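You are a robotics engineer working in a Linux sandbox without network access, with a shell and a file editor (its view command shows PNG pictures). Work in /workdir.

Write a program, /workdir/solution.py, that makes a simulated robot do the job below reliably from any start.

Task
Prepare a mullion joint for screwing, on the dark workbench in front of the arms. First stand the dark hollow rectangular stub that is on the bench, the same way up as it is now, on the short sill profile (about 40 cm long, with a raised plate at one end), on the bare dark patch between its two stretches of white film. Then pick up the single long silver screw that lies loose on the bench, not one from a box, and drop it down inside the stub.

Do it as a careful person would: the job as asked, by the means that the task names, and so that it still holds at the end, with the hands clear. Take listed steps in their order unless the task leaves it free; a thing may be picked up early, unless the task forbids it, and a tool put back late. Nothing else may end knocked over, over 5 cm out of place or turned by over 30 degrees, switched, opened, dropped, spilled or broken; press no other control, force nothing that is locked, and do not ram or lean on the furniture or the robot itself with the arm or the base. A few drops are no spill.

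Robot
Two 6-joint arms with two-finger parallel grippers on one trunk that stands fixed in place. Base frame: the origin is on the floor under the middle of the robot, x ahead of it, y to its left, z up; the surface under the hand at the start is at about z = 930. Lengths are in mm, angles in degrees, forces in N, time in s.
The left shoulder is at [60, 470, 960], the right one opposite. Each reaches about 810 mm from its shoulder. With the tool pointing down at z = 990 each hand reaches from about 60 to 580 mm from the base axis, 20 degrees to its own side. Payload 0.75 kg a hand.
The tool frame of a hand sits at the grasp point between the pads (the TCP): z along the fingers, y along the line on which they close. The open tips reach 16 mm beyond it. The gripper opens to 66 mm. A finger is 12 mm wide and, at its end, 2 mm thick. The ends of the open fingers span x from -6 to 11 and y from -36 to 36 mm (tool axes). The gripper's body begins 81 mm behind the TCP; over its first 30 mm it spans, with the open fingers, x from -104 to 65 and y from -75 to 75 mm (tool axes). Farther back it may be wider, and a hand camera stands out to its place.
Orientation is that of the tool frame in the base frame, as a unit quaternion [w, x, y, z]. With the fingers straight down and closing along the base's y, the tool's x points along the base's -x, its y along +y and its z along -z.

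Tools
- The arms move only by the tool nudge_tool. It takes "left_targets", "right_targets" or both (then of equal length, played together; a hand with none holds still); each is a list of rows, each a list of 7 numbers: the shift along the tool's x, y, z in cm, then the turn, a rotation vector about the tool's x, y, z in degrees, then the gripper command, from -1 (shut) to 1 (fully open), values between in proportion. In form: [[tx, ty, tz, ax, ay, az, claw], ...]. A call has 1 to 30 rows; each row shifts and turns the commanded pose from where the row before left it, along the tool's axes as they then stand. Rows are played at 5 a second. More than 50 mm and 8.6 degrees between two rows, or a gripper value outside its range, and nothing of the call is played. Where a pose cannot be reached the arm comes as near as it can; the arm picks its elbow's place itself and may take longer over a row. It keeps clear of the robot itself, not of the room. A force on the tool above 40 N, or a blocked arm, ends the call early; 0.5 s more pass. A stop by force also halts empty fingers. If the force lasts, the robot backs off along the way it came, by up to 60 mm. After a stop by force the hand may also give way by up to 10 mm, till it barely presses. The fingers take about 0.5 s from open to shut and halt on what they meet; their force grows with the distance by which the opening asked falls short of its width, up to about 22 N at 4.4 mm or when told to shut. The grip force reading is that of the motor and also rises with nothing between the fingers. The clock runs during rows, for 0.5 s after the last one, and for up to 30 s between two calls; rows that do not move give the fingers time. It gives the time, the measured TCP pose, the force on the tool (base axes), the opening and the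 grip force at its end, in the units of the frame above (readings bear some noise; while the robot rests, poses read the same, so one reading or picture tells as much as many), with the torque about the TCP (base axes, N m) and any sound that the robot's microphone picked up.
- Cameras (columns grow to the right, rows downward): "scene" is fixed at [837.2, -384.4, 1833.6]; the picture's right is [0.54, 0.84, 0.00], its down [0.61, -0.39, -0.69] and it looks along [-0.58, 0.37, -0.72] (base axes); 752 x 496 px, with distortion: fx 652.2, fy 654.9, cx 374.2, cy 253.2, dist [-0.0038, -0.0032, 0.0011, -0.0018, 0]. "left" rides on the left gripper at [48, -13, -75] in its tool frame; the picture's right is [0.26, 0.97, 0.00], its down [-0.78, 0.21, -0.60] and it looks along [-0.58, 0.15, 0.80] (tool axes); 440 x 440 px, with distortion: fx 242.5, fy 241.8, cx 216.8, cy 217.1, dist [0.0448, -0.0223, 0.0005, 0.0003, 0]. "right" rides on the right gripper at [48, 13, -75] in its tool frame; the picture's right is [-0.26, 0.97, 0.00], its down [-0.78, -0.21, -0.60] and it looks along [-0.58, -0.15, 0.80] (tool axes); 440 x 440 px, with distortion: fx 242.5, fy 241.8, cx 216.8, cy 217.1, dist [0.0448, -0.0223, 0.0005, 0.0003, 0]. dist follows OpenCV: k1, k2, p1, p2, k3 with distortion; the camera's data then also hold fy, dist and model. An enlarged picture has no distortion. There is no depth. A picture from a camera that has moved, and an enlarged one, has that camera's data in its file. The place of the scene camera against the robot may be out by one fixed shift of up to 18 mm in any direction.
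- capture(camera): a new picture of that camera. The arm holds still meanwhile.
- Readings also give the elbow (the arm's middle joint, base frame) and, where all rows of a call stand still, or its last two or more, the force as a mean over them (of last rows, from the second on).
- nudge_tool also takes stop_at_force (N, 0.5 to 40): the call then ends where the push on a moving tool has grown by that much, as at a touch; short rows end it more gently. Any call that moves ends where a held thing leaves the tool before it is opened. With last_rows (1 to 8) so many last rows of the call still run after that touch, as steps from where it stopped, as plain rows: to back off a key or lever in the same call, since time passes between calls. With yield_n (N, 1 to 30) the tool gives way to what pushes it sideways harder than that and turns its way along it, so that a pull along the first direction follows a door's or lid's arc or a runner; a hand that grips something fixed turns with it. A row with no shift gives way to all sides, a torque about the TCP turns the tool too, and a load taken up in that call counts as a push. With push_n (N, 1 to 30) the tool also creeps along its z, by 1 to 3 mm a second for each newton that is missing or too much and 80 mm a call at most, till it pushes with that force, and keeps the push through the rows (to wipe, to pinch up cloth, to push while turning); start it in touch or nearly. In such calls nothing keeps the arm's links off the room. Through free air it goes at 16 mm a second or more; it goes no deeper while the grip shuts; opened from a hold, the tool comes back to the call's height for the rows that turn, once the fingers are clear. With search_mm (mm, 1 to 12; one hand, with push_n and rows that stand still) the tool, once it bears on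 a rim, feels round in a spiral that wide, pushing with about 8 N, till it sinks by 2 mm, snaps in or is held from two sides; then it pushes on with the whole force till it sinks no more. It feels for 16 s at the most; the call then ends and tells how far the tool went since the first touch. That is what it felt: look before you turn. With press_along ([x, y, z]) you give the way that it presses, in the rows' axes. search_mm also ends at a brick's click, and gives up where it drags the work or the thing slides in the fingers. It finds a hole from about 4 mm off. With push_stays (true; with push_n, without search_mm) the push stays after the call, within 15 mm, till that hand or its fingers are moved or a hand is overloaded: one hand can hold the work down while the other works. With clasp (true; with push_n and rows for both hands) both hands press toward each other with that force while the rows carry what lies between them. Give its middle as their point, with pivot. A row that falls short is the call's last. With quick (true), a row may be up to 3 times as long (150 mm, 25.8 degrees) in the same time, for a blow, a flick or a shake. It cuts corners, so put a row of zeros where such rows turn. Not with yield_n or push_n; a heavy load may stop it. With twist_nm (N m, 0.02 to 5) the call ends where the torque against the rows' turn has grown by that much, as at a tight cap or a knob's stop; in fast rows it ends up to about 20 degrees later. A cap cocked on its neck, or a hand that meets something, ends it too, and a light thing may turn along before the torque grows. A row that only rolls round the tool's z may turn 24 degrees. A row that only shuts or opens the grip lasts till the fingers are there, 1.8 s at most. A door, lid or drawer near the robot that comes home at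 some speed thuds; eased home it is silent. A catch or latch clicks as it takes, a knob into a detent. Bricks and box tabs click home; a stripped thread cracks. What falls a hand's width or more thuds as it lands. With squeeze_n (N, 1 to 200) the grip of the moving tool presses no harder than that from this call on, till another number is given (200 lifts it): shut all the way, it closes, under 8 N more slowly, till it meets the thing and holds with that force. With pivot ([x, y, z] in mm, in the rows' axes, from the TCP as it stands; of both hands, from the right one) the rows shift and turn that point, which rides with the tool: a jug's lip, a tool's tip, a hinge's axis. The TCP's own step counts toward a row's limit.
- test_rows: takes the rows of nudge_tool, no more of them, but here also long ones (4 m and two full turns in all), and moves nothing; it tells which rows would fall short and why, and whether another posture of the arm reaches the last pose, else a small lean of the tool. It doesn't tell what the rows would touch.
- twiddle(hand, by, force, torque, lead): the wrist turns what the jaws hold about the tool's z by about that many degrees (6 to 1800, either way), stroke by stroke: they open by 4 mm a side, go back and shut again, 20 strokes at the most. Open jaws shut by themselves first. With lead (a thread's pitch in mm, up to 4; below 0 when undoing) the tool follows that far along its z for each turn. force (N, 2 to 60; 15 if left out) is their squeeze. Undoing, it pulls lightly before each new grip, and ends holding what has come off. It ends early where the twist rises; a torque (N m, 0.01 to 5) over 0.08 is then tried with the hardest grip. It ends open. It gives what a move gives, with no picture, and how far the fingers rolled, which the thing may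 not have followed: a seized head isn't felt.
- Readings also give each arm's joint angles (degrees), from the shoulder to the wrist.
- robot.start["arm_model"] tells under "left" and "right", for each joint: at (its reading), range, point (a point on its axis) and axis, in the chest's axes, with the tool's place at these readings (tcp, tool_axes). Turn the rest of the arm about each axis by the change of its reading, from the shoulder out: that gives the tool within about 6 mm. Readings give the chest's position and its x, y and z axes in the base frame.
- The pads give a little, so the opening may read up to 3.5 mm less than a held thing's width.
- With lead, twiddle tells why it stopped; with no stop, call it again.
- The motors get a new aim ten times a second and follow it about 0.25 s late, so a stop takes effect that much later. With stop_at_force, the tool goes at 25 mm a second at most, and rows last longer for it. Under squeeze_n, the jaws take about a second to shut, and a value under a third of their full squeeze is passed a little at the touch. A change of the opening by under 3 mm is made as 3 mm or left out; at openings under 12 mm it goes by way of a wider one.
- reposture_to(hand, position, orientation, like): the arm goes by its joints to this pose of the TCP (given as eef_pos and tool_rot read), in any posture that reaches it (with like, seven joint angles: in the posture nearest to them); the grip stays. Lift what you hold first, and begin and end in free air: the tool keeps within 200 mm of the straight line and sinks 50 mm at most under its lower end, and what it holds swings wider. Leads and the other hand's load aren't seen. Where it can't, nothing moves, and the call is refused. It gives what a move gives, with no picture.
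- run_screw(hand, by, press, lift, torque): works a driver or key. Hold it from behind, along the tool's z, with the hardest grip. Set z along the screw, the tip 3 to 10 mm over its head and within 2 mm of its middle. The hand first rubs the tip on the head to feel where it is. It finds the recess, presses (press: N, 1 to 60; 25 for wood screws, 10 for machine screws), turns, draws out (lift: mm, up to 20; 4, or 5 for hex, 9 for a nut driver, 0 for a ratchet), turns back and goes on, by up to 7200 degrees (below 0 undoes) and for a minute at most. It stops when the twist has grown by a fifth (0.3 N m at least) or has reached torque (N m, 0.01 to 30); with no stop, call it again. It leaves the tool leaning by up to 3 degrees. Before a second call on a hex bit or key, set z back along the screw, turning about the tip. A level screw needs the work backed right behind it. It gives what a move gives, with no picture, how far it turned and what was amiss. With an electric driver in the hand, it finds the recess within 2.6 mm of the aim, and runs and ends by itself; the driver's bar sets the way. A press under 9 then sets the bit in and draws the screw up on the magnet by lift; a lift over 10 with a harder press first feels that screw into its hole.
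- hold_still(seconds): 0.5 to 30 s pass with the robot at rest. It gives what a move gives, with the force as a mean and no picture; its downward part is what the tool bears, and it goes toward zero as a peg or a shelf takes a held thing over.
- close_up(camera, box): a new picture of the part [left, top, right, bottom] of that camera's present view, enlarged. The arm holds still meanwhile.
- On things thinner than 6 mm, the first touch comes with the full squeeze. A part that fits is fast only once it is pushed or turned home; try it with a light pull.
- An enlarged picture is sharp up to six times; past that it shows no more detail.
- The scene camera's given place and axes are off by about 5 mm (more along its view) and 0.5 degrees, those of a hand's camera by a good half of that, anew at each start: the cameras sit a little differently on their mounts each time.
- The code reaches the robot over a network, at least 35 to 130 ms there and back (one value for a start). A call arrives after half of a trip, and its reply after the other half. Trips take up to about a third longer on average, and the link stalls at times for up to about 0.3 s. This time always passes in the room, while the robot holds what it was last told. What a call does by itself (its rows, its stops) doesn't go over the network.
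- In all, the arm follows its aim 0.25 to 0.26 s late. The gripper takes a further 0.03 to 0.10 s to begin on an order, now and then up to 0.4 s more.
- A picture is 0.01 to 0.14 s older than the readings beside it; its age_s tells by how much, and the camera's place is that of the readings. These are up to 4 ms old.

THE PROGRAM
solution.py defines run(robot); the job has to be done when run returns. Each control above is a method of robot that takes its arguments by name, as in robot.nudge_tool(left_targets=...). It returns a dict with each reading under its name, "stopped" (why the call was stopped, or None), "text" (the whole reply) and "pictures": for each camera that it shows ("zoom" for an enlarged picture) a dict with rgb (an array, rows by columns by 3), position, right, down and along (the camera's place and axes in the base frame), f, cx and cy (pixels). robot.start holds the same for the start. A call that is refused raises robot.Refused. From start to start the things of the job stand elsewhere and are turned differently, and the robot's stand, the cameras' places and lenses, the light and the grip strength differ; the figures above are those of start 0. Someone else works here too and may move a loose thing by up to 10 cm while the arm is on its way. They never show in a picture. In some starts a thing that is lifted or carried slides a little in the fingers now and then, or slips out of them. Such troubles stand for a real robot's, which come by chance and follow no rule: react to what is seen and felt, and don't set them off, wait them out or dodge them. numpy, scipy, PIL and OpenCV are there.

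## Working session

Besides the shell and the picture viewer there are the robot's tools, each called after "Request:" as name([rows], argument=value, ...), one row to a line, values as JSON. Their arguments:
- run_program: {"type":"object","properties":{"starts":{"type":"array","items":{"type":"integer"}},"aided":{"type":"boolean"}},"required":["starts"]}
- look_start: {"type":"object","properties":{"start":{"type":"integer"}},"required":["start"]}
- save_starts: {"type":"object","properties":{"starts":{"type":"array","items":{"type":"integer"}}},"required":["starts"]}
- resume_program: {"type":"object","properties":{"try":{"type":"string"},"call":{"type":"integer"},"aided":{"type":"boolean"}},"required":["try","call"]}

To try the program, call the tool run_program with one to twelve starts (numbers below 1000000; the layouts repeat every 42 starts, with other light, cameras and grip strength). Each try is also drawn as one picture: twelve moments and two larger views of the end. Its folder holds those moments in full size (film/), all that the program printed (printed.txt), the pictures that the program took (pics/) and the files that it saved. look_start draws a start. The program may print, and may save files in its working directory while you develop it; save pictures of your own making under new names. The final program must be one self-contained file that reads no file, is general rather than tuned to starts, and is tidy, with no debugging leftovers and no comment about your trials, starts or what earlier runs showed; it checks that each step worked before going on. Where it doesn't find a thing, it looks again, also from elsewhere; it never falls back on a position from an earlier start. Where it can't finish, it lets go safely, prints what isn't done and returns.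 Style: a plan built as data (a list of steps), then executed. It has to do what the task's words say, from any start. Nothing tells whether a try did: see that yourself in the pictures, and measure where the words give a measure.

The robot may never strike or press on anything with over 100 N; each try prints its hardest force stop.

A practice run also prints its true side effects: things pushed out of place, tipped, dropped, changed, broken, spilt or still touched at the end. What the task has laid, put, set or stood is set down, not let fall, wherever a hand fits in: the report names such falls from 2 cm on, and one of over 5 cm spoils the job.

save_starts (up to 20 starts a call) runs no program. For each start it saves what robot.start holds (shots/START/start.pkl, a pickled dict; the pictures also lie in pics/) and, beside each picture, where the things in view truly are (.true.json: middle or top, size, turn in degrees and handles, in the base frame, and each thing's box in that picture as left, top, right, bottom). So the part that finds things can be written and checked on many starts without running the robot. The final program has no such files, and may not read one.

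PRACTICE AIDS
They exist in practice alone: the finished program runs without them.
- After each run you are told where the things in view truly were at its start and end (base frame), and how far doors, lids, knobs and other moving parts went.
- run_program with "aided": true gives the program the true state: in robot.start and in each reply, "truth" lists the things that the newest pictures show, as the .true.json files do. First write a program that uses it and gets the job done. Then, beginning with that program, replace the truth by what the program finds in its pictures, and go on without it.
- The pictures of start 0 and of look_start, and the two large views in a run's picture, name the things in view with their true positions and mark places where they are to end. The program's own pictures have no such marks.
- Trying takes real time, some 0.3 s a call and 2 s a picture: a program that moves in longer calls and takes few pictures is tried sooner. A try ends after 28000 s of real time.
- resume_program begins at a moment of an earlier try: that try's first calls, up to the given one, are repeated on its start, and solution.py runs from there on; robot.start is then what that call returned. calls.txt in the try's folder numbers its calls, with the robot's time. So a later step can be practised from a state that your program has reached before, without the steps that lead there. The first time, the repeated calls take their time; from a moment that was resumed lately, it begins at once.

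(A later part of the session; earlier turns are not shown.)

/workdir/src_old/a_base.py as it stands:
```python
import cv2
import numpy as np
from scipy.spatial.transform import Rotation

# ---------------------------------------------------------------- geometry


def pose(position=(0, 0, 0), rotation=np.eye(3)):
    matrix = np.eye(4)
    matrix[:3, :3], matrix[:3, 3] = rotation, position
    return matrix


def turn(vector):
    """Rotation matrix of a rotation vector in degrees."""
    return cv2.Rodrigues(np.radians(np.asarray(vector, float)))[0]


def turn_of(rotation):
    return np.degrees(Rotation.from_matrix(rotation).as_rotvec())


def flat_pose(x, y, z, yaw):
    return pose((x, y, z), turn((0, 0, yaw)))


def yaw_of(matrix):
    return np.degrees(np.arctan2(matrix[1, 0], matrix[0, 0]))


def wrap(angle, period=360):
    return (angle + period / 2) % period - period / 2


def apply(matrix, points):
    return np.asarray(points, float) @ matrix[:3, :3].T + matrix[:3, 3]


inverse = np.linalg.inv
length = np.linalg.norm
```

View /workdir/runs/011_start0/sights0.png

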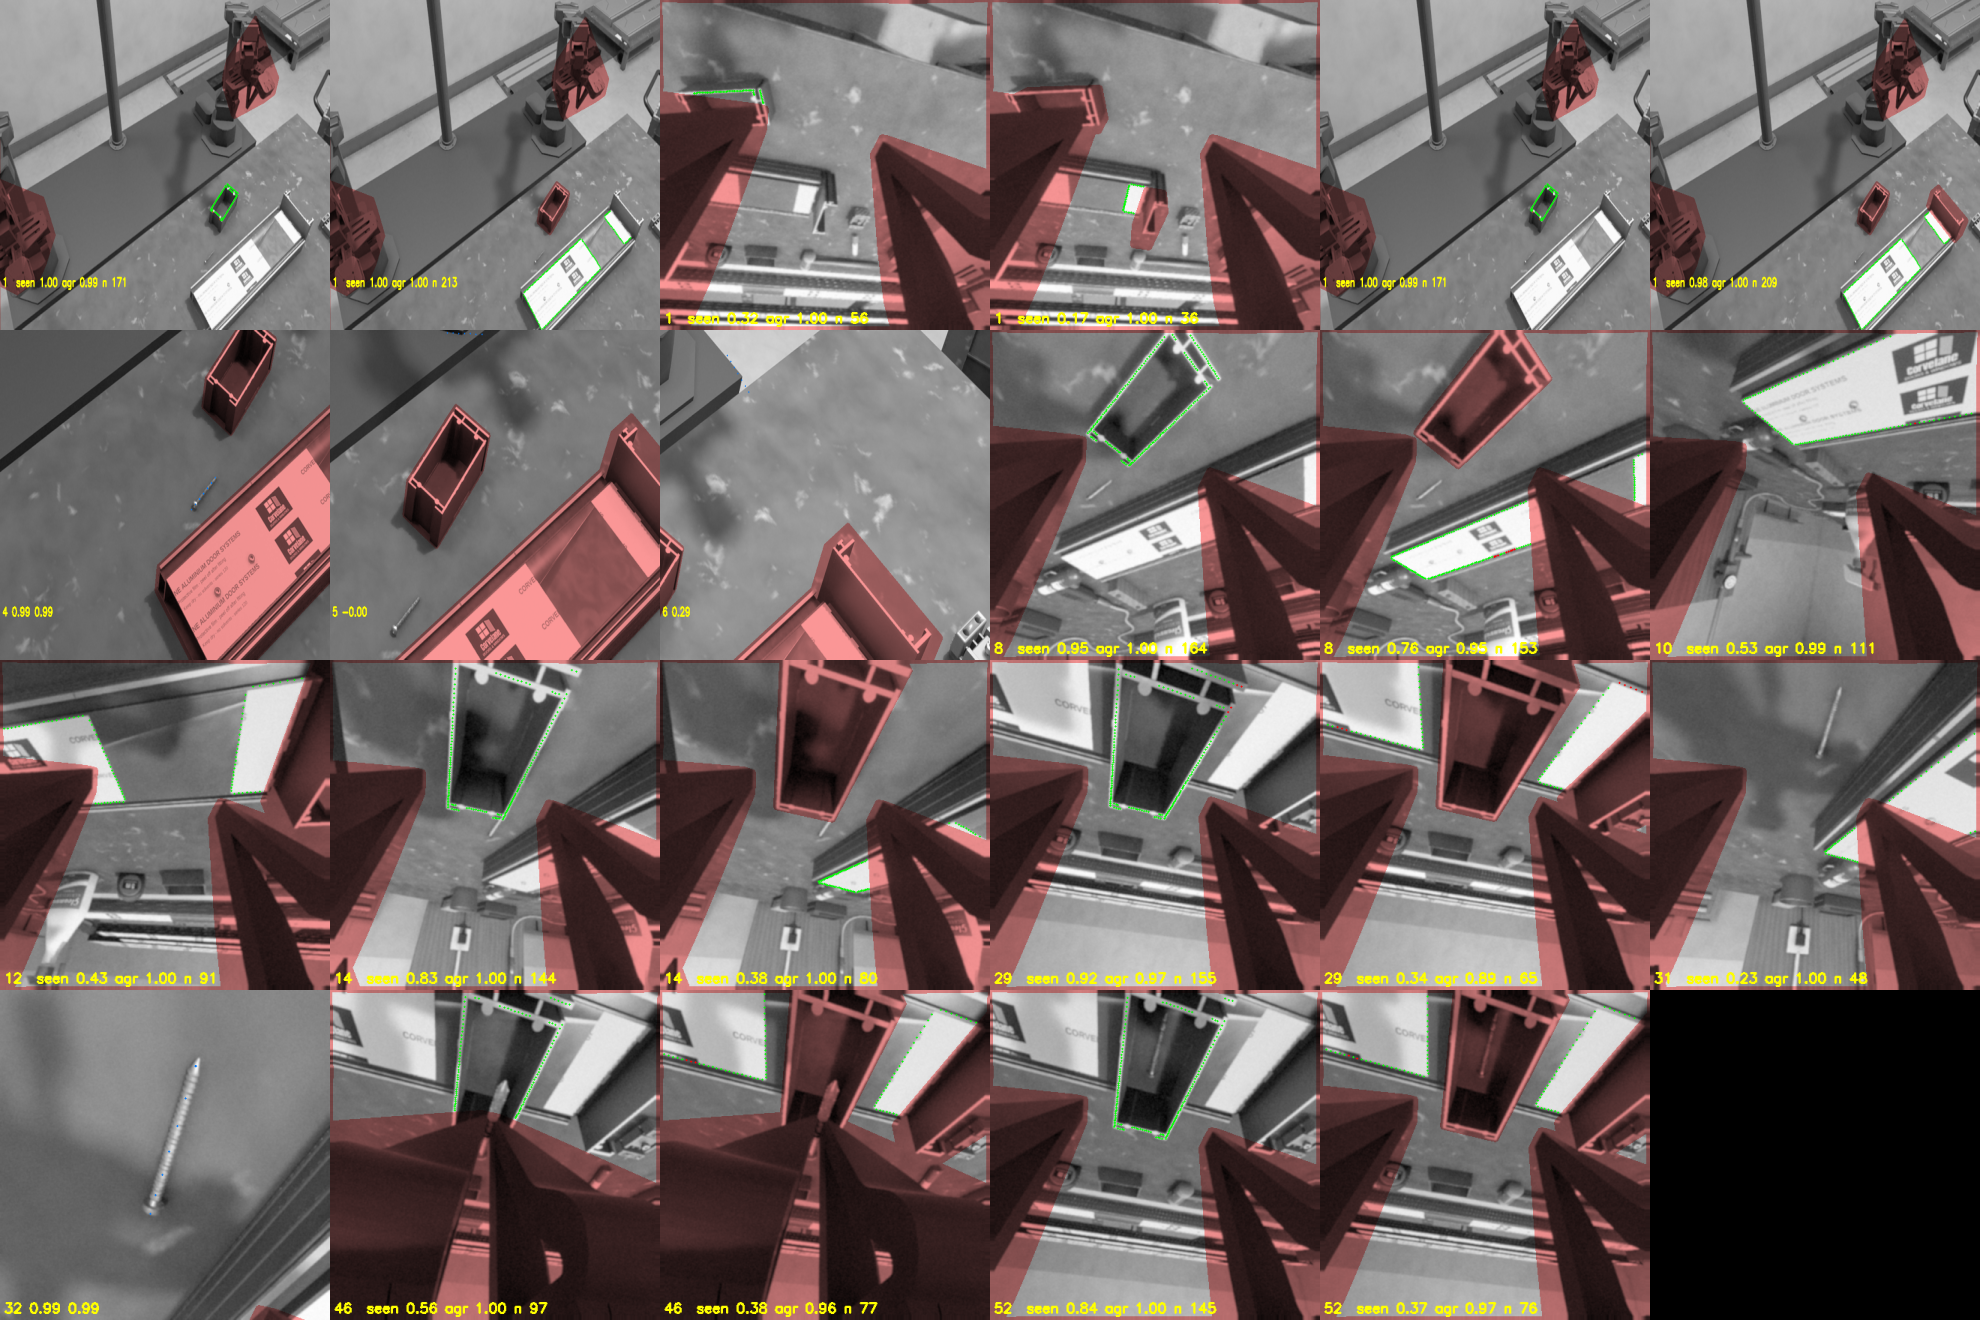

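```bash
cd /workdir; ls; cat mk.sh; wc -l src/*; cat src/a_base.py src/b_view.py src/c_find.py
```

```text
cat.py
dev.py
fing.pkl
fing.py
fing2.py
fing3.pkl
fing3.py
head.py
lib.py
mk.sh
mont.py
obs.pkl
pics
plot.py
runs
shots
solution.py
src
src_old
start0
t1.py
t10.py
t11.py
t12.py
t13.py
t14.py
t2.py
t3.py
t4.py
t5.py
t6.py
t7.py
t8.py
t9.py
tab.py
v
#!/bin/bash
cd /workdir
cat src/[a-h]_*.py > solution.py
[ "$1" != final ] && cat src/z_trace.py >> solution.py
python -c "import ast;ast.parse(open('solution.py').read())"; python -m pyflakes solution.py 2>/dev/null | head
wc -l solution.py
   77 src/a_base.py
  165 src/b_view.py
  139 src/c_find.py
  134 src/d_kin.py
  133 src/e_arm.py
  154 src/f_world.py
  117 src/g_plan.py
  290 src/h_job.py
   71 src/z_trace.py
 1280 total
"""Stands the mullion stub on the sill's bare patch and drops the long screw into it.

Lengths are in mm and angles in degrees. A pose is a 4 x 4 matrix in the base frame.
"""
from collections import Counter, namedtuple
from contextlib import suppress
from copy import copy
from itertools import product

import cv2
import numpy as np
from numpy.linalg import inv as inverse, norm as length
from scipy.spatial.transform import Rotation

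# ---------------------------------------------------------------- geometry


def pose(position=(0, 0, 0), rotation=np.eye(3)):
    matrix = np.eye(4)
    matrix[:3, :3], matrix[:3, 3] = rotation, position
    return matrix


def turn(vector):
    """Rotation matrix of a rotation vector."""
    return cv2.Rodrigues(np.radians(np.asarray(vector, float)))[0]


def motion(numbers):
    """Pose of a shift followed by a rotation vector."""
    return pose(numbers[:3], turn(numbers[3:]))


def gap(start, end):
    """The motion from one pose to another, in the axes of the first."""
    step = inverse(start) @ end
    return np.r_[step[:3, 3], np.degrees(Rotation.from_matrix(step[:3, :3]).as_rotvec())]


def flat_pose(x, y, z, yaw):
    return pose((x, y, z), turn((0, 0, yaw)))


def raised(matrix, height):
    return pose((0, 0, height)) @ matrix


def yaw_of(matrix):
    return np.degrees(np.arctan2(matrix[1, 0], matrix[0, 0]))


def wrap(angle, period=360):
    return (angle + period / 2) % period - period / 2


def apply(matrix, points):
    """Points moved by a pose, or by each of a stack of poses."""
    return np.asarray(points, float) @ np.swapaxes(matrix[..., :3, :3], -1, -2) + matrix[..., None, :3, 3]


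def box_points(low, high, spacing=1000):
    """Points on the faces of a box; only its corners unless a spacing is given."""
    ticks = [np.linspace(a, b, 1 + int(np.ceil((b - a) / spacing))) for a, b in zip(low, high)]
    points = np.array(list(product(*ticks)))
    return points[((points == low) | (points == high)).any(axis=1)]


def box_distance(points, low, high):
    """Distance of points from a box, below zero inside it."""
    beyond = np.maximum(np.subtract(low, points), np.subtract(points, high))
    return length(np.maximum(beyond, 0), axis=-1) + np.minimum(beyond.max(axis=-1), 0)


def slope_of(function, numbers):
    """The Jacobian of a function, with one column for each number."""
    value = function(numbers)
    return np.array([function(numbers + 0.01 * unit) - value for unit in np.eye(len(numbers))]).T / 0.01


# ---------------------------------------------------------------- pictures


def camera_pose(picture):
    axes = np.array([picture["right"], picture["down"], picture["along"]], float).T
    return pose(picture["position"], Rotation.from_matrix(axes).as_matrix())


def blur(image, sigma):
    return cv2.GaussianBlur(image, (0, 0), sigma)


def lookup(image, pixels):
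    """Bilinear samples of an image at an array of pixels; 0 outside it."""
    if pixels.ndim == 2:
        return lookup(image, pixels[None])[0]
    grid = np.clip(pixels, -9999, 9999).astype(np.float32)
    return cv2.remap(image, grid[..., 0], grid[..., 1], cv2.INTER_LINEAR)


class View:
    """An undistorted picture, where it was taken from, and which pixels are usable."""

    def __init__(self, camera, picture):
        self.camera = camera
        self.pose = self.told = camera_pose(picture)
        self.focal = np.array([picture["f"], picture.get("fy", picture["f"])], float)
        self.centre = np.array([picture["cx"], picture["cy"]], float)
        self.gray = blur(np.asarray(picture["rgb"], np.float32).mean(axis=2), 0.6)
        self.clear = np.ones_like(self.gray)
        if picture.get("dist") is not None:
            lens = np.diag([*self.focal, 1.0])
            lens[:2, 2] = self.centre
            maps = cv2.initUndistortRectifyMap(lens, np.array(picture["dist"], float), None, lens,
                                               self.gray.shape[::-1], cv2.CV_32FC1)
            self.gray = cv2.remap(self.gray, *maps, cv2.INTER_CUBIC, borderMode=cv2.BORDER_REPLICATE)
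            self.clear = cv2.remap(self.clear, *maps, cv2.INTER_NEAREST)

    def project(self, points):
        local = (np.asarray(points, float) - self.pose[:3, 3]) @ self.pose[:3, :3]
        return local[..., :2] / np.maximum(local[..., 2:], 1e-3) * self.focal + self.centre

    def scale(self, point):
        """Pixels to the mm at that point."""
        return self.focal[0] / length(self.pose[:3, 3] - point)

    def sees(self, points):
        return lookup(self.clear, self.project(points)) > 0.99

    def without(self, shapes):
        """This view with the outlines of convex sets of points marked as unusable."""
        view = copy(self)
        view.clear = self.clear.copy()
        for points in shapes:
            ahead = points[(points - self.pose[:3, 3]) @ self.pose[:3, 2] > 5]
            if len(ahead) >= 3:
                hull = cv2.convexHull(np.clip(self.project(ahead), -9999, 9999).astype(np.int32))
                cv2.fillConvexPoly(view.clear, hull, 0)
                cv2.polylines(view.clear, [hull], True, 0, 5)
        return view

    def from_above(self, image, area, z, step):
        """The level plane at z inside area (x0, y0, x1, y1): columns along x, rows along y."""
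        x, y = np.meshgrid(np.arange(area[0], area[2], step), np.arange(area[1], area[3], step))
        pixels = self.project(np.stack([x, y, np.full(x.shape, z)], axis=-1))
        return lookup(image, pixels), lookup(self.clear, pixels) > 0.99


Sighting = namedtuple("Sighting", "relative noise seen agrees")


class Outline:
    """Points along a thing's straight edges.

    A line is (start, end, across, width). With a width it is a bright stripe; with none
    it is a step that gets brighter in the direction `across`.
    """

    def __init__(self, lines, spacing):
        rows = []
        for number, (start, end, across, width) in enumerate(lines):
            start, end = np.array(start, float), np.array(end, float)
            count = max(2, round(length(end - start) / spacing))
            for share in (np.arange(count) + 0.5) / count:
                rows.append([*(start + share * (end - start)),
                             *((end - start) / length(end - start)), *across, width, number])
        rows = np.array(rows)
        self.points, self.along, self.across = rows[:, 0:3], rows[:, 3:6], rows[:, 6:9]
        self.width, self.line = rows[:, 9], rows[:, 10].astype(int)

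    def pixels(self, view, where, shift=0):
        return view.project(apply(where, self.points + shift))

    def measure(self, view, where, reach):
        """Per point: the edge's normal in the picture, how far off it was found, and its contrast."""
        pixels = self.pixels(view, where)
        along = self.pixels(view, where, self.along) - pixels
        normal = along[:, ::-1] * (1, -1) / (length(along, axis=1, keepdims=True) + 1e-9)
        scale = np.sum((self.pixels(view, where, self.across) - pixels) * normal, axis=1)
        normal *= np.where(scale < 0, -1, 1)[:, None]
        half = np.where(self.width > 0, np.maximum(np.abs(scale) * self.width / 2, 1.1), 0)[:, None]
        offsets = np.linspace(-reach, reach, 1 + 2 * int(min(4 * reach, 20 + reach)))

        def profile(image, shift):
            return lookup(image, pixels[:, None] + (offsets + shift)[..., None] * normal[:, None])

        rise = np.maximum(profile(view.gray, 1 - half) - profile(view.gray, -1 - half), 0)
        fall = np.maximum(profile(view.gray, half - 1) - profile(view.gray, half + 1), 0)
        response = np.where(half > 0, np.sqrt(rise * fall), rise)
        usable = np.minimum(profile(view.clear, -1 - half), profile(view.clear, half + 1)) > 0.99
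        best = np.argmax(response * usable * (1 - 0.5 * (offsets / reach) ** 2), axis=1)
        contrast = response[np.arange(len(best)), best]
        return normal, offsets[best], np.where(usable[:, len(offsets) // 2], contrast, np.nan)

    def slope(self, view, place, numbers, normal):
        return slope_of(lambda n: np.sum(self.pixels(view, place(n)) * normal, axis=1), numbers)

    def fit(self, view, place, numbers, reach):
        """Adjusts the numbers of place(numbers) -> pose, each about 1 in size, to the picture."""
        for reach in [*np.geomspace(max(reach, 2), 2, 8), 2, 2]:
            normal, offset, contrast = self.measure(view, place(numbers), reach)
            contrast = np.nan_to_num(contrast)
            if np.count_nonzero(contrast) < 12:
                break
            weight = np.minimum(contrast / np.median(contrast[contrast > 0]), 1) ** 2
            slope, change = self.slope(view, place, numbers, normal), np.zeros(len(numbers))
            for scale in (reach, 0.5 * reach, 0.25 * reach):
                trust = weight / (1 + ((offset - slope @ change) / scale) ** 2) ** 2 / (0.1 + scale ** 2)
                change = np.linalg.solve((slope.T * trust) @ slope + np.eye(len(numbers)),
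                                         (slope.T * trust) @ offset - numbers)
            numbers = numbers + change
        return numbers

    def sighting(self, view, where, least_contrast):
        """Which points are in view, which lie on their edges, and how well they fix the pose."""
        normal, offset, contrast = self.measure(view, where, 3)
        agrees = (np.abs(offset) <= 1) & (np.nan_to_num(contrast) > least_contrast)
        slope = self.slope(view, lambda n: where @ motion(n), np.zeros(6), normal)[agrees]
        relative = inverse(view.pose) @ where
        depth = np.r_[0.004 * inverse(relative)[:3, 3], 0, 0, 0]
        noise = (inverse(slope.T @ slope / 2 + 1e-4 * np.eye(6))
                 + np.diag([0.5, 0.5, 0.5, 0.2, 0.2, 0.2]) ** 2 + np.outer(depth, depth))
        return Sighting(relative, noise, ~np.isnan(contrast), agrees)

    def sight(self, view, guess, doubt):
        """The best sighting near a guessed pose whose error has the covariance `doubt`."""
        root = np.linalg.cholesky(doubt)

        def place(numbers):
            return guess @ motion(root @ numbers)

        normal = self.measure(view, guess, 1)[0]
        spread = np.median(length(self.slope(view, place, np.zeros(6), normal), axis=1))
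        fits = [self.fit(view, place, np.zeros(6), min(share * spread, 60)) for share in (2.5, 1.2, 0.4)]
        return max((self.sighting(view, place(numbers), 12) for numbers in fits), key=support)


def support(sighting):
    return sighting.agrees.sum() - 0.25 * sighting.seen.sum()


def agreement(sighting):
    return sighting.agrees.sum() / max(sighting.seen.sum(), 1)


# ---------------------------------------------------------------- the things of the job

BENCH = 930.0
SILL_TOP = BENCH + 45
WORK_AREA = (200, -520, 850, 620)

# The sill's frame lies on top, amid the bare patch, with x toward the plate.
PATCH = (59.5, 48.0)
FILM_SPANS = ((-321.0, -PATCH[0]), (PATCH[0], 97.0))
SILL_BOX = ((-322, -63, -45), (135, 63, 0))
PLATE_BOX = ((97, -63, 0), (135, 63, 52))

# The stub's frame lies amid its upper cut face, with x along it.
STUB_HEIGHT, STUB_WIDTH = 50.0, 54.0
STUB_BOX = ((-58.5, -27, -STUB_HEIGHT), (58.5, 27, 0))
BORE_BOX = ((-48, -24, -2 * STUB_HEIGHT), (44, 24, STUB_HEIGHT))

# The screw's frame lies amid its shaft, with x along it.
SCREW_LENGTH, SCREW_WIDTH, SCREW_LEVEL = 54.0, 4.8, 3.5
SCREW_BOX = ((-27, -4.5, -SCREW_LEVEL), (27, 4.5, 4.5))


def stripe(x0, y0, x1, y1, width):
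    return (x0, y0, 0), (x1, y1, 0), (0, 1, 0) if y0 == y1 else (1, 0, 0), width


def border(x0, y0, x1, y1, brighter):
    return (x0, y0, 0), (x1, y1, 0), (*brighter, 0), 0


RIM = Outline([stripe(-51.9, -10, -51.9, 10, 2.3), stripe(48.1, -9, 48.1, 9, 2.3),
               stripe(57.6, -26, 57.6, 26, 2.8)]
              + [line for s in (1, -1) for line in (
                  stripe(-58, 25.8 * s, 50, 25.8 * s, 2.3), stripe(-58.1, 15.3 * s, -58.1, 23.4 * s, 2.0),
                  stripe(-51.9, 18.3 * s, -51.9, 23.4 * s, 2.3), stripe(48.1, 18.3 * s, 48.1, 23.4 * s, 2.3))],
              2.0)

# The first two lines are the ends of the bare patch.
FILM = Outline([border(x, -46, x, 46, (side, 0))
                for x, side in ((-PATCH[0], -1), (PATCH[0], 1), (FILM_SPANS[0][0], 1))]
               + [border(x0 + 2, PATCH[1] * s, x1 - 2, PATCH[1] * s, (0, -s))
                  for x0, x1 in FILM_SPANS for s in (1, -1)], 4.0)


def area_round(point, radius):
    return point[0] - radius, point[1] - radius, point[0] + radius, point[1] + radius


def best_matches(feature, template, yaws, area, z, step, count):
    """The level poses at which a square template, drawn along x, best fits a view from above."""
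    middle = ((len(template) - 1) / 2,) * 2
    scores = np.array([cv2.filter2D(
        feature.astype(np.float32), -1,
        cv2.warpAffine(template.astype(np.float32), cv2.getRotationMatrix2D(middle, -yaw, 1), template.shape),
        borderType=cv2.BORDER_CONSTANT) for yaw in yaws])
    score, found = scores.max(axis=0), []
    while len(found) < count and score.max() > 0:
        row, column = np.unravel_index(np.argmax(score), score.shape)
        found.append(flat_pose(area[0] + column * step, area[1] + row * step, z,
                               yaws[np.argmax(scores[:, row, column])]))
        cv2.circle(score, (int(column), int(row)), int(22 / step), 0, -1)
    return found


def stub_guesses(view, area, z):
    """Places that show thin bright lines laid out like the stub's cut face."""
    size = 2 * int(1.5 + 4 * view.focal[0] / max(view.pose[2, 3] - z, 60)) + 1
    thin = cv2.morphologyEx(view.gray, cv2.MORPH_TOPHAT, np.ones((size, size), np.uint8))
    lines, clear = view.from_above(np.clip(thin / 70, 0, 1), area, z, 1)
    template = np.zeros((81, 81))
    for x, y, _ in np.vstack([RIM.points, -RIM.points]):
        template[round(40 + y / 2), round(40 + x / 2)] = 1
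    return best_matches(blur(lines * clear, 0.8)[::2, ::2], blur(template, 1.2) - blur(template, 4),
                        range(0, 180, 6), area, z, 2, 3)


def sill_guesses(view, area, z):
    """Places that show a long and a short bright stretch with a dark one between them."""
    gray, clear = view.from_above(view.gray, area, z, 3)
    if not clear.any():
        return []
    bright = (np.clip(gray / (np.median(gray[clear]) + 1) - 1, 0, 0.7) - 0.3) * clear
    x, y = np.meshgrid(*[np.arange(-360, 361, 6)] * 2)
    within = np.abs(y) < PATCH[1]
    template = -0.6 * ((np.abs(y) < PATCH[1] + 30) & (x > -350) & (x < 125))
    template[within & (np.abs(x) < PATCH[0])] = -1.5
    for (x0, x1), weight in zip(FILM_SPANS, (1, 2.5)):
        template[within & (x > x0) & (x < x1)] = weight
    return best_matches(blur(bright, 0.8)[::2, ::2], template, range(0, 360, 5), area, z, 6, 3)


def shows_rim(sighting):
    return sighting.seen.mean() > 0.4 and agreement(sighting) > 0.8


def shows_film(sighting):
    return sighting.agrees.sum() > 45 and agreement(sighting) > 0.85


def shows_patch(sighting):
    return shows_film(sighting) and all(sighting.agrees[FILM.line == end].mean() > 0.5 for end in (0, 1))


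def screws_in(view, area, z):
    """(score, pose) of lone bars of sharp, fine texture that are as long as the screw."""
    scale = view.scale(((area[0] + area[2]) / 2, (area[1] + area[3]) / 2, z))
    shade = np.log(np.maximum(view.gray, 0) + 15)
    fine = np.abs(blur(shade, max(0.3, 0.3 * scale)) - blur(shade, max(1.0, 1.5 * scale)))
    rough, clear = view.from_above(blur(fine, max(0.5, 0.8 * scale)), area, z, 1)
    if not clear.any():
        return []
    rough = np.clip((rough - 2 * np.median(rough[clear])) / 0.06, 0, 1) * clear
    along, across = np.meshgrid(np.arange(-42, 43), np.arange(-42, 43))
    shaft = (np.abs(along) <= 22) & (np.abs(across) <= 2)
    flanks = (np.abs(along) <= 26) & (np.abs(np.abs(across) - 11) <= 2)
    ends = (np.abs(np.abs(along) - 38) <= 3) & (np.abs(across) <= 3)
    near = (np.abs(along) <= 35) & (np.abs(across) <= 7)
    template = shaft / shaft.sum() - flanks / flanks.sum() - ends / ends.sum()

    def cut_out(image, where):
        points = apply(where, np.stack([along, across, 0 * along], axis=-1))
        return lookup(image.astype(np.float32), points[..., :2] - area[:2])

    found = []
    for where in best_matches(rough[::2, ::2], template[::2, ::2], range(0, 180, 6), area, z, 2, 4):
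        for _ in range(3):
            weight = (cut_out(rough, where) * near) ** 2 + 1e-9
            tilt, offset = np.polyfit(along[near], across[near], 1, w=np.sqrt(weight[near]))
            filled = np.minimum(weight.sum(axis=0) / 2, 1)
            where = where @ flat_pose(np.average(along[0], weights=filled), offset, 0,
                                      np.degrees(np.arctan(tilt)))
        texture = cut_out(rough + 0.3 * ~clear, where)
        thirds = np.array_split(texture[shaft].reshape(5, -1).mean(axis=0), 3)
        score = min(third.mean() for third in thirds) - texture[flanks].mean() - texture[ends].mean()
        if abs(filled.sum() - SCREW_LENGTH - 2) < 10:
            found.append((score, where))
    return sorted(found, key=lambda entry: -entry[0])
```

```bash
cd /workdir; cat src/d_kin.py src/e_arm.py
```

```text
# ---------------------------------------------------------------- the hand and its reach

DOWN = np.diag([-1.0, 1.0, -1.0])
WIDE_OPEN = 66.0

# A finger's cuts from its tip to its slide: z, least x, most x, thickness.
FINGER = np.array([(16.5, -3, 7, 2.5), (6, -6, 11, 5), (-10, -13, 16, 11), (-30, -21, 24, 17),
                   (-50, -27, 31, 24), (-75, -25, 25, 24)], float)
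HAND_BODY = np.vstack([box_points((-32, -76, -105), (32, 76, -75), 26),
                       box_points((35, -30, -105), (66, 30, -68), 20),
                       box_points((-104, -24, -135), (-50, 24, -95), 30)])

# The dark outline of the open fingers, as a hand's camera sees it.
FINGER_EDGES = Outline([line for s in (1, -1) for line in (
    ((5.5, 33.8 * s, 16.5), (-2.0, 33.8 * s, 16.5), (0, -s, 1), 0),
    ((-3.0, 33.8 * s, 16.5), (-16.3, 37.4 * s, -21.4), (-1, -0.5 * s, 0), 0),
    ((7.0, 35.7 * s, 16.5), (12.5, 48.4 * s, -11.4), (1, 0, 0.3), 0))], 1.5)


def facing(yaw, lean=0.0, roll=0.0):
    """Tool axes: fingers down, then rolled sideways and leant toward the heading `yaw`."""
    return turn((0, 0, yaw)) @ turn((0, -lean, 0)) @ turn((roll, 0, 0)) @ DOWN


def angles_of(tool):
    return Rotation.from_matrix(tool[:3, :3] @ DOWN).as_euler("ZYX", degrees=True) * (1, -1, 1)


def finger_points(opening, side, margin=0):
    """Points on one finger in the tool frame."""
    depths = np.r_[FINGER[0, 0] + margin, np.arange(10, -76, -8.5)]
    low, high, thick = (np.interp(-depths, -FINGER[:, 0], FINGER[:, k]) for k in (1, 2, 3))
    return np.array([(x, side * (opening / 2 + y), z) for z, x0, x1, y1 in zip(depths, low, high, thick)
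                     for x in (x0 - margin, (x0 + x1) / 2, x1 + margin) for y in (-margin, y1 + margin)])


def hand_points(opening):
    return np.vstack([finger_points(opening, 1), finger_points(opening, -1), HAND_BODY])


class Linkage:
    """The arm's six joints: base, shoulder, elbow, forearm roll, wrist bend and wrist roll."""

    def __init__(self, model, chest):
        points = np.array(model["point"], float)
        self.shoulder = points[1] + chest
        self.upper, self.fore = length(points[3] - points[1]), length(points[5] - points[3])
        self.hand = length(np.array(model["tcp"]) - points[5])

    def heading(self, point):
        return np.degrees(np.arctan2(point[1] - self.shoulder[1], point[0] - self.shoulder[0]))

    def wrist(self, tool):
        """The wrist's place, from the shoulder."""
        return tool[..., :3, 3] - self.hand * tool[..., :3, 2] - self.shoulder

    def spare(self, tool):
        """How much farther the wrist could still go out."""
        return self.upper + self.fore - length(self.wrist(tool), axis=-1)

    def tool(self, joints):
        base, shoulder, elbow, roll, bend, spin = joints
        return (pose(self.shoulder, turn((0, 0, base)) @ turn((0, shoulder, 0)))
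                @ pose((0, 0, self.upper), turn((0, elbow, 0)))
                @ pose((0, 0, self.fore), turn((0, 0, roll)) @ turn((0, bend, 0)) @ turn((0, 0, spin)))
                @ pose((0, 0, self.hand)))

    def joints(self, tool):
        """The joint angles for a tool pose, or for each of a stack of them."""
        x, y, z = np.moveaxis(self.wrist(tool), -1, 0)
        cosine = (x * x + y * y + z * z - self.upper ** 2 - self.fore ** 2) / (2 * self.upper * self.fore)
        base, elbow = np.arctan2(y, x), np.arccos(np.clip(cosine, -1, 1))
        shoulder = np.arctan2(np.hypot(x, y), z) - np.arctan2(self.fore * np.sin(elbow),
                                                              self.upper + self.fore * np.cos(elbow))
        side = np.stack([-np.sin(base), np.cos(base), 0 * base], axis=-1)
        out, up = np.sin(shoulder + elbow), np.cos(shoulder + elbow)
        forearm = np.stack([out * np.cos(base), out * np.sin(base), up], axis=-1)
        rest = np.stack([np.cross(side, forearm), side, forearm], axis=-2) @ tool[..., :3, :3]
        return np.degrees(np.stack([base, shoulder, elbow, np.arctan2(rest[..., 1, 2], rest[..., 0, 2]),
                                    np.arccos(np.clip(rest[..., 2, 2], -1, 1)),
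                                    np.arctan2(rest[..., 2, 1], -rest[..., 2, 0])], axis=-1))


# ---------------------------------------------------------------- what is known, and how surely


class Belief:
    """A Kalman filter over all that the pictures measure.

    An arm has the errors of its six joint readings and the shift of its camera; the scene
    camera has the error of its pose; the sill and the stub have x, y and yaw.
    """

    ARM = (1.2, 0.7, 0.8, 3.0, 2.0, 2.5, 3.0, 3.0, 3.5)
    THING = (100.0, 100.0, 30.0)
    SPREADS = {"left": ARM, "right": ARM, "scene": (10, 10, 10, 0.5, 0.5, 0.5), "sill": THING, "stub": THING}
    MOST_SURPRISE = 30

    def __init__(self):
        sizes = [len(spread) for spread in self.SPREADS.values()]
        self.slots = {name: slice(end - size, end) for name, size, end in zip(self.SPREADS, sizes, np.cumsum(sizes))}
        self.mean = np.zeros(sum(sizes))
        self.covariance = np.diag(np.concatenate(list(self.SPREADS.values())) ** 2)

    def parts(self, numbers=None):
        return {name: (self.mean if numbers is None else numbers)[slot] for name, slot in self.slots.items()}

    def forget(self, name, rough_value):
        slot = self.slots[name]
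        self.mean[slot] = rough_value
        self.covariance[slot, :] = self.covariance[:, slot] = 0
        self.covariance[slot, slot] = np.diag(self.SPREADS[name]) ** 2

    def doubt(self, function):
        """The covariance of function(parts)."""
        slope = slope_of(lambda numbers: function(self.parts(numbers)), self.mean)
        return slope @ self.covariance @ slope.T

    def learn(self, misfit, noise):
        """Takes in that misfit(parts) is zero but for noise, unless that is too unlikely."""
        mean = self.mean
        for _ in range(2):
            slope = slope_of(lambda numbers: misfit(self.parts(numbers)), mean)
            surprise = misfit(self.parts(mean)) + slope @ (self.mean - mean)
            trust = inverse(slope @ self.covariance @ slope.T + noise)
            gain = self.covariance @ slope.T @ trust
            mean = self.mean - gain @ surprise
        if surprise @ trust @ surprise > self.MOST_SURPRISE:
            return False
        keep = np.eye(len(mean)) - gain @ slope
        self.mean, self.covariance = mean, keep @ self.covariance @ keep.T + gain @ noise @ gain.T
        return True


# ---------------------------------------------------------------- moving an arm


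class Setback(Exception):
    """Something did not go as it should; the step is begun again with a fresh look."""


def backed_off(tool, share=1.0):
    """The pose from which the hand comes in to a tool pose, or a share of the way to it."""
    return raised(tool, 45 * share) @ pose((0, 0, -35 * share))


class Arm:
    """Moves the hand to true poses, allowing for its readings' errors and its joints' friction."""

    LONGEST_ROW = (45.0, 8.0)
    NO_LOAD = np.empty((0, 3))

    def __init__(self, robot, side, belief):
        self.robot, self.side, self.belief = robot, side, belief
        self.linkage = Linkage(robot.start["arm_model"][side], robot.start["chest position"])
        self.read(robot.start)
        self.mount = inverse(self.reading) @ camera_pose(robot.start["pictures"][side])
        self.aim, self.grip, self.load = self.reading, WIDE_OPEN, self.NO_LOAD
        self.target = self.linkage.joints(self.reading)
        self.way = np.ones(6, int)
        self.learnt_lag = np.zeros((3, 6))

    def read(self, reply):
        w, x, y, z = reply[f"{self.side}_tool_rot"]
        self.reading = pose(reply[f"{self.side}_eef_pos"], Rotation.from_quat([x, y, z, w]).as_matrix())
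        self.opening = reply[f"{self.side}_opening"]

    def tool(self, reading=None, parts=None):
        """Where the hand truly is at a reading."""
        joints = self.linkage.joints(self.reading if reading is None else reading)
        return self.linkage.tool(joints + (parts or self.belief.parts())[self.side][:6])

    def points(self):
        return np.vstack([hand_points(max(self.opening, self.grip)), self.load])

    def strain(self, tools):
        """How awkward each pose is for the joints; infinite where they should not go."""
        spare = self.linkage.spare(tools)
        roll, bend, spin = np.moveaxis(np.abs(self.linkage.joints(tools))[..., 3:], -1, 0)
        cost = 50 / np.maximum(spare, 1) + (roll / 80) ** 2 + (spin / 100) ** 2 + np.maximum(40 - bend, 0) / 8
        possible = (spare > 7) & (bend > 20) & (bend < 120) & (roll < 150) & (spin < 160)
        return np.where(possible, cost, np.inf)

    def path(self, start, goal, pace):
        """Poses about `pace` apart; the wrist keeps within reach and never rolls past its ends."""
        def numbers(tool):
            wrist = self.linkage.wrist(tool)
            yaw, lean, roll = angles_of(tool)
            heading = np.degrees(np.arctan2(wrist[1], wrist[0]))
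            return np.array([*wrist[:2], tool[2, 3], heading + wrap(yaw - heading), lean, roll])

        first, last = numbers(start), numbers(goal)
        count = max(length(goal[:3, 3] - start[:3, 3]), 5 * length((last - first)[3:])) / pace
        poses, reach = [], self.linkage.upper + self.linkage.fore - 4
        for x, y, z, *angles in np.linspace(first, last, int(count) + 2)[1:]:
            tool = pose((0, 0, z), facing(*angles))
            height = self.linkage.wrist(tool)[2]
            within = min(1, np.sqrt(max(reach ** 2 - height ** 2, 0)) / np.hypot(x, y))
            tool[:2, 3] = self.linkage.shoulder[:2] + within * np.array([x, y]) + self.linkage.hand * tool[:2, 2]
            poses.append(tool)
        return poses

    def lag(self):
        """How far each joint comes to rest from its aim, moving the way it now does."""
        reach = length(self.linkage.wrist(self.linkage.tool(self.target))[:2])
        sag = np.array([0, 0.0012 * reach, 0.25, 0, 0, 0])
        friction = np.array([0.12, 0.0025 * reach, 0.45, 0.2, 0.2, 0.25])
        return sag - self.way * friction + self.learnt_lag[self.way, range(6)]

    def rows_to(self, aim):
        whole = gap(self.aim, aim)
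        count = int(max(length(whole[:3]) / self.LONGEST_ROW[0], length(whole[3:]) / self.LONGEST_ROW[1])) + 1
        stations = [self.aim @ motion(whole * k / count) for k in range(count + 1)]
        self.aim = aim
        return [[*map(float, gap(a, b) / (10, 10, 10, 1, 1, 1)), 2 * self.grip / WIDE_OPEN - 1]
                for a, b in zip(stations, stations[1:])]

    def play(self, rows):
        for first in range(0, len(rows), 30):
            reply = self.robot.nudge_tool(**{f"{self.side}_targets": rows[first:first + 30]})
            self.read(reply)
            if reply["stopped"]:
                self.aim, self.target = self.reading, self.linkage.joints(self.reading)
                raise Setback(reply["stopped"])

    def follow(self, poses, turn_back=True):
        """Plays poses with each joint's aim led ahead by its lag."""
        rows, settled = [], self.target
        for tool in poses:
            self.target = self.linkage.joints(tool) - self.belief.parts()[self.side][:6]
            moves = turn_back & (np.abs(self.target - settled) > 0.1)
            self.way = np.where(moves, np.sign(self.target - settled), self.way).astype(int)
            settled = np.where(moves, self.target, settled)
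            rows += self.rows_to(self.linkage.tool(self.target - self.lag()))
        self.play(rows)

    def move(self, poses, within=np.inf):
        """Follows poses through free air, then corrects till the last is met that closely."""
        for _ in range(5):
            self.target = self.linkage.joints(self.reading)
            self.follow(poses)
            error = self.linkage.joints(self.reading) - self.target
            self.learnt_lag[self.way, range(6)] += 0.5 * np.clip(error, -1, 1)
            poses = poses[-1:]
            if length((self.tool()[:3, 3] - poses[0][:3, 3]) * (1, 1, 0.4)) < within:
                return

    def move_to(self, goal, pace, within=np.inf):
        self.move(self.path(self.tool(), goal, pace), within)

    def touch_down(self, goal):
        """Sinks by small steps till the hand stays behind; tells how far above `goal` that was."""
        height = self.tool()[2, 3] - goal[2, 3]
        for wanted in np.arange(height - 4, -32, -4):
            self.follow([raised(goal, wanted)])
            before, height = height, self.tool()[2, 3] - goal[2, 3]
            if before - height < 1 and height - wanted > 8:
                self.follow([raised(goal, height - 3)], turn_back=False)
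                return height
        raise Setback("the hand met nothing on its way down")

    def set_grip(self, opening):
        if opening != self.grip:
            self.grip = opening
            self.play(self.rows_to(self.aim))
```

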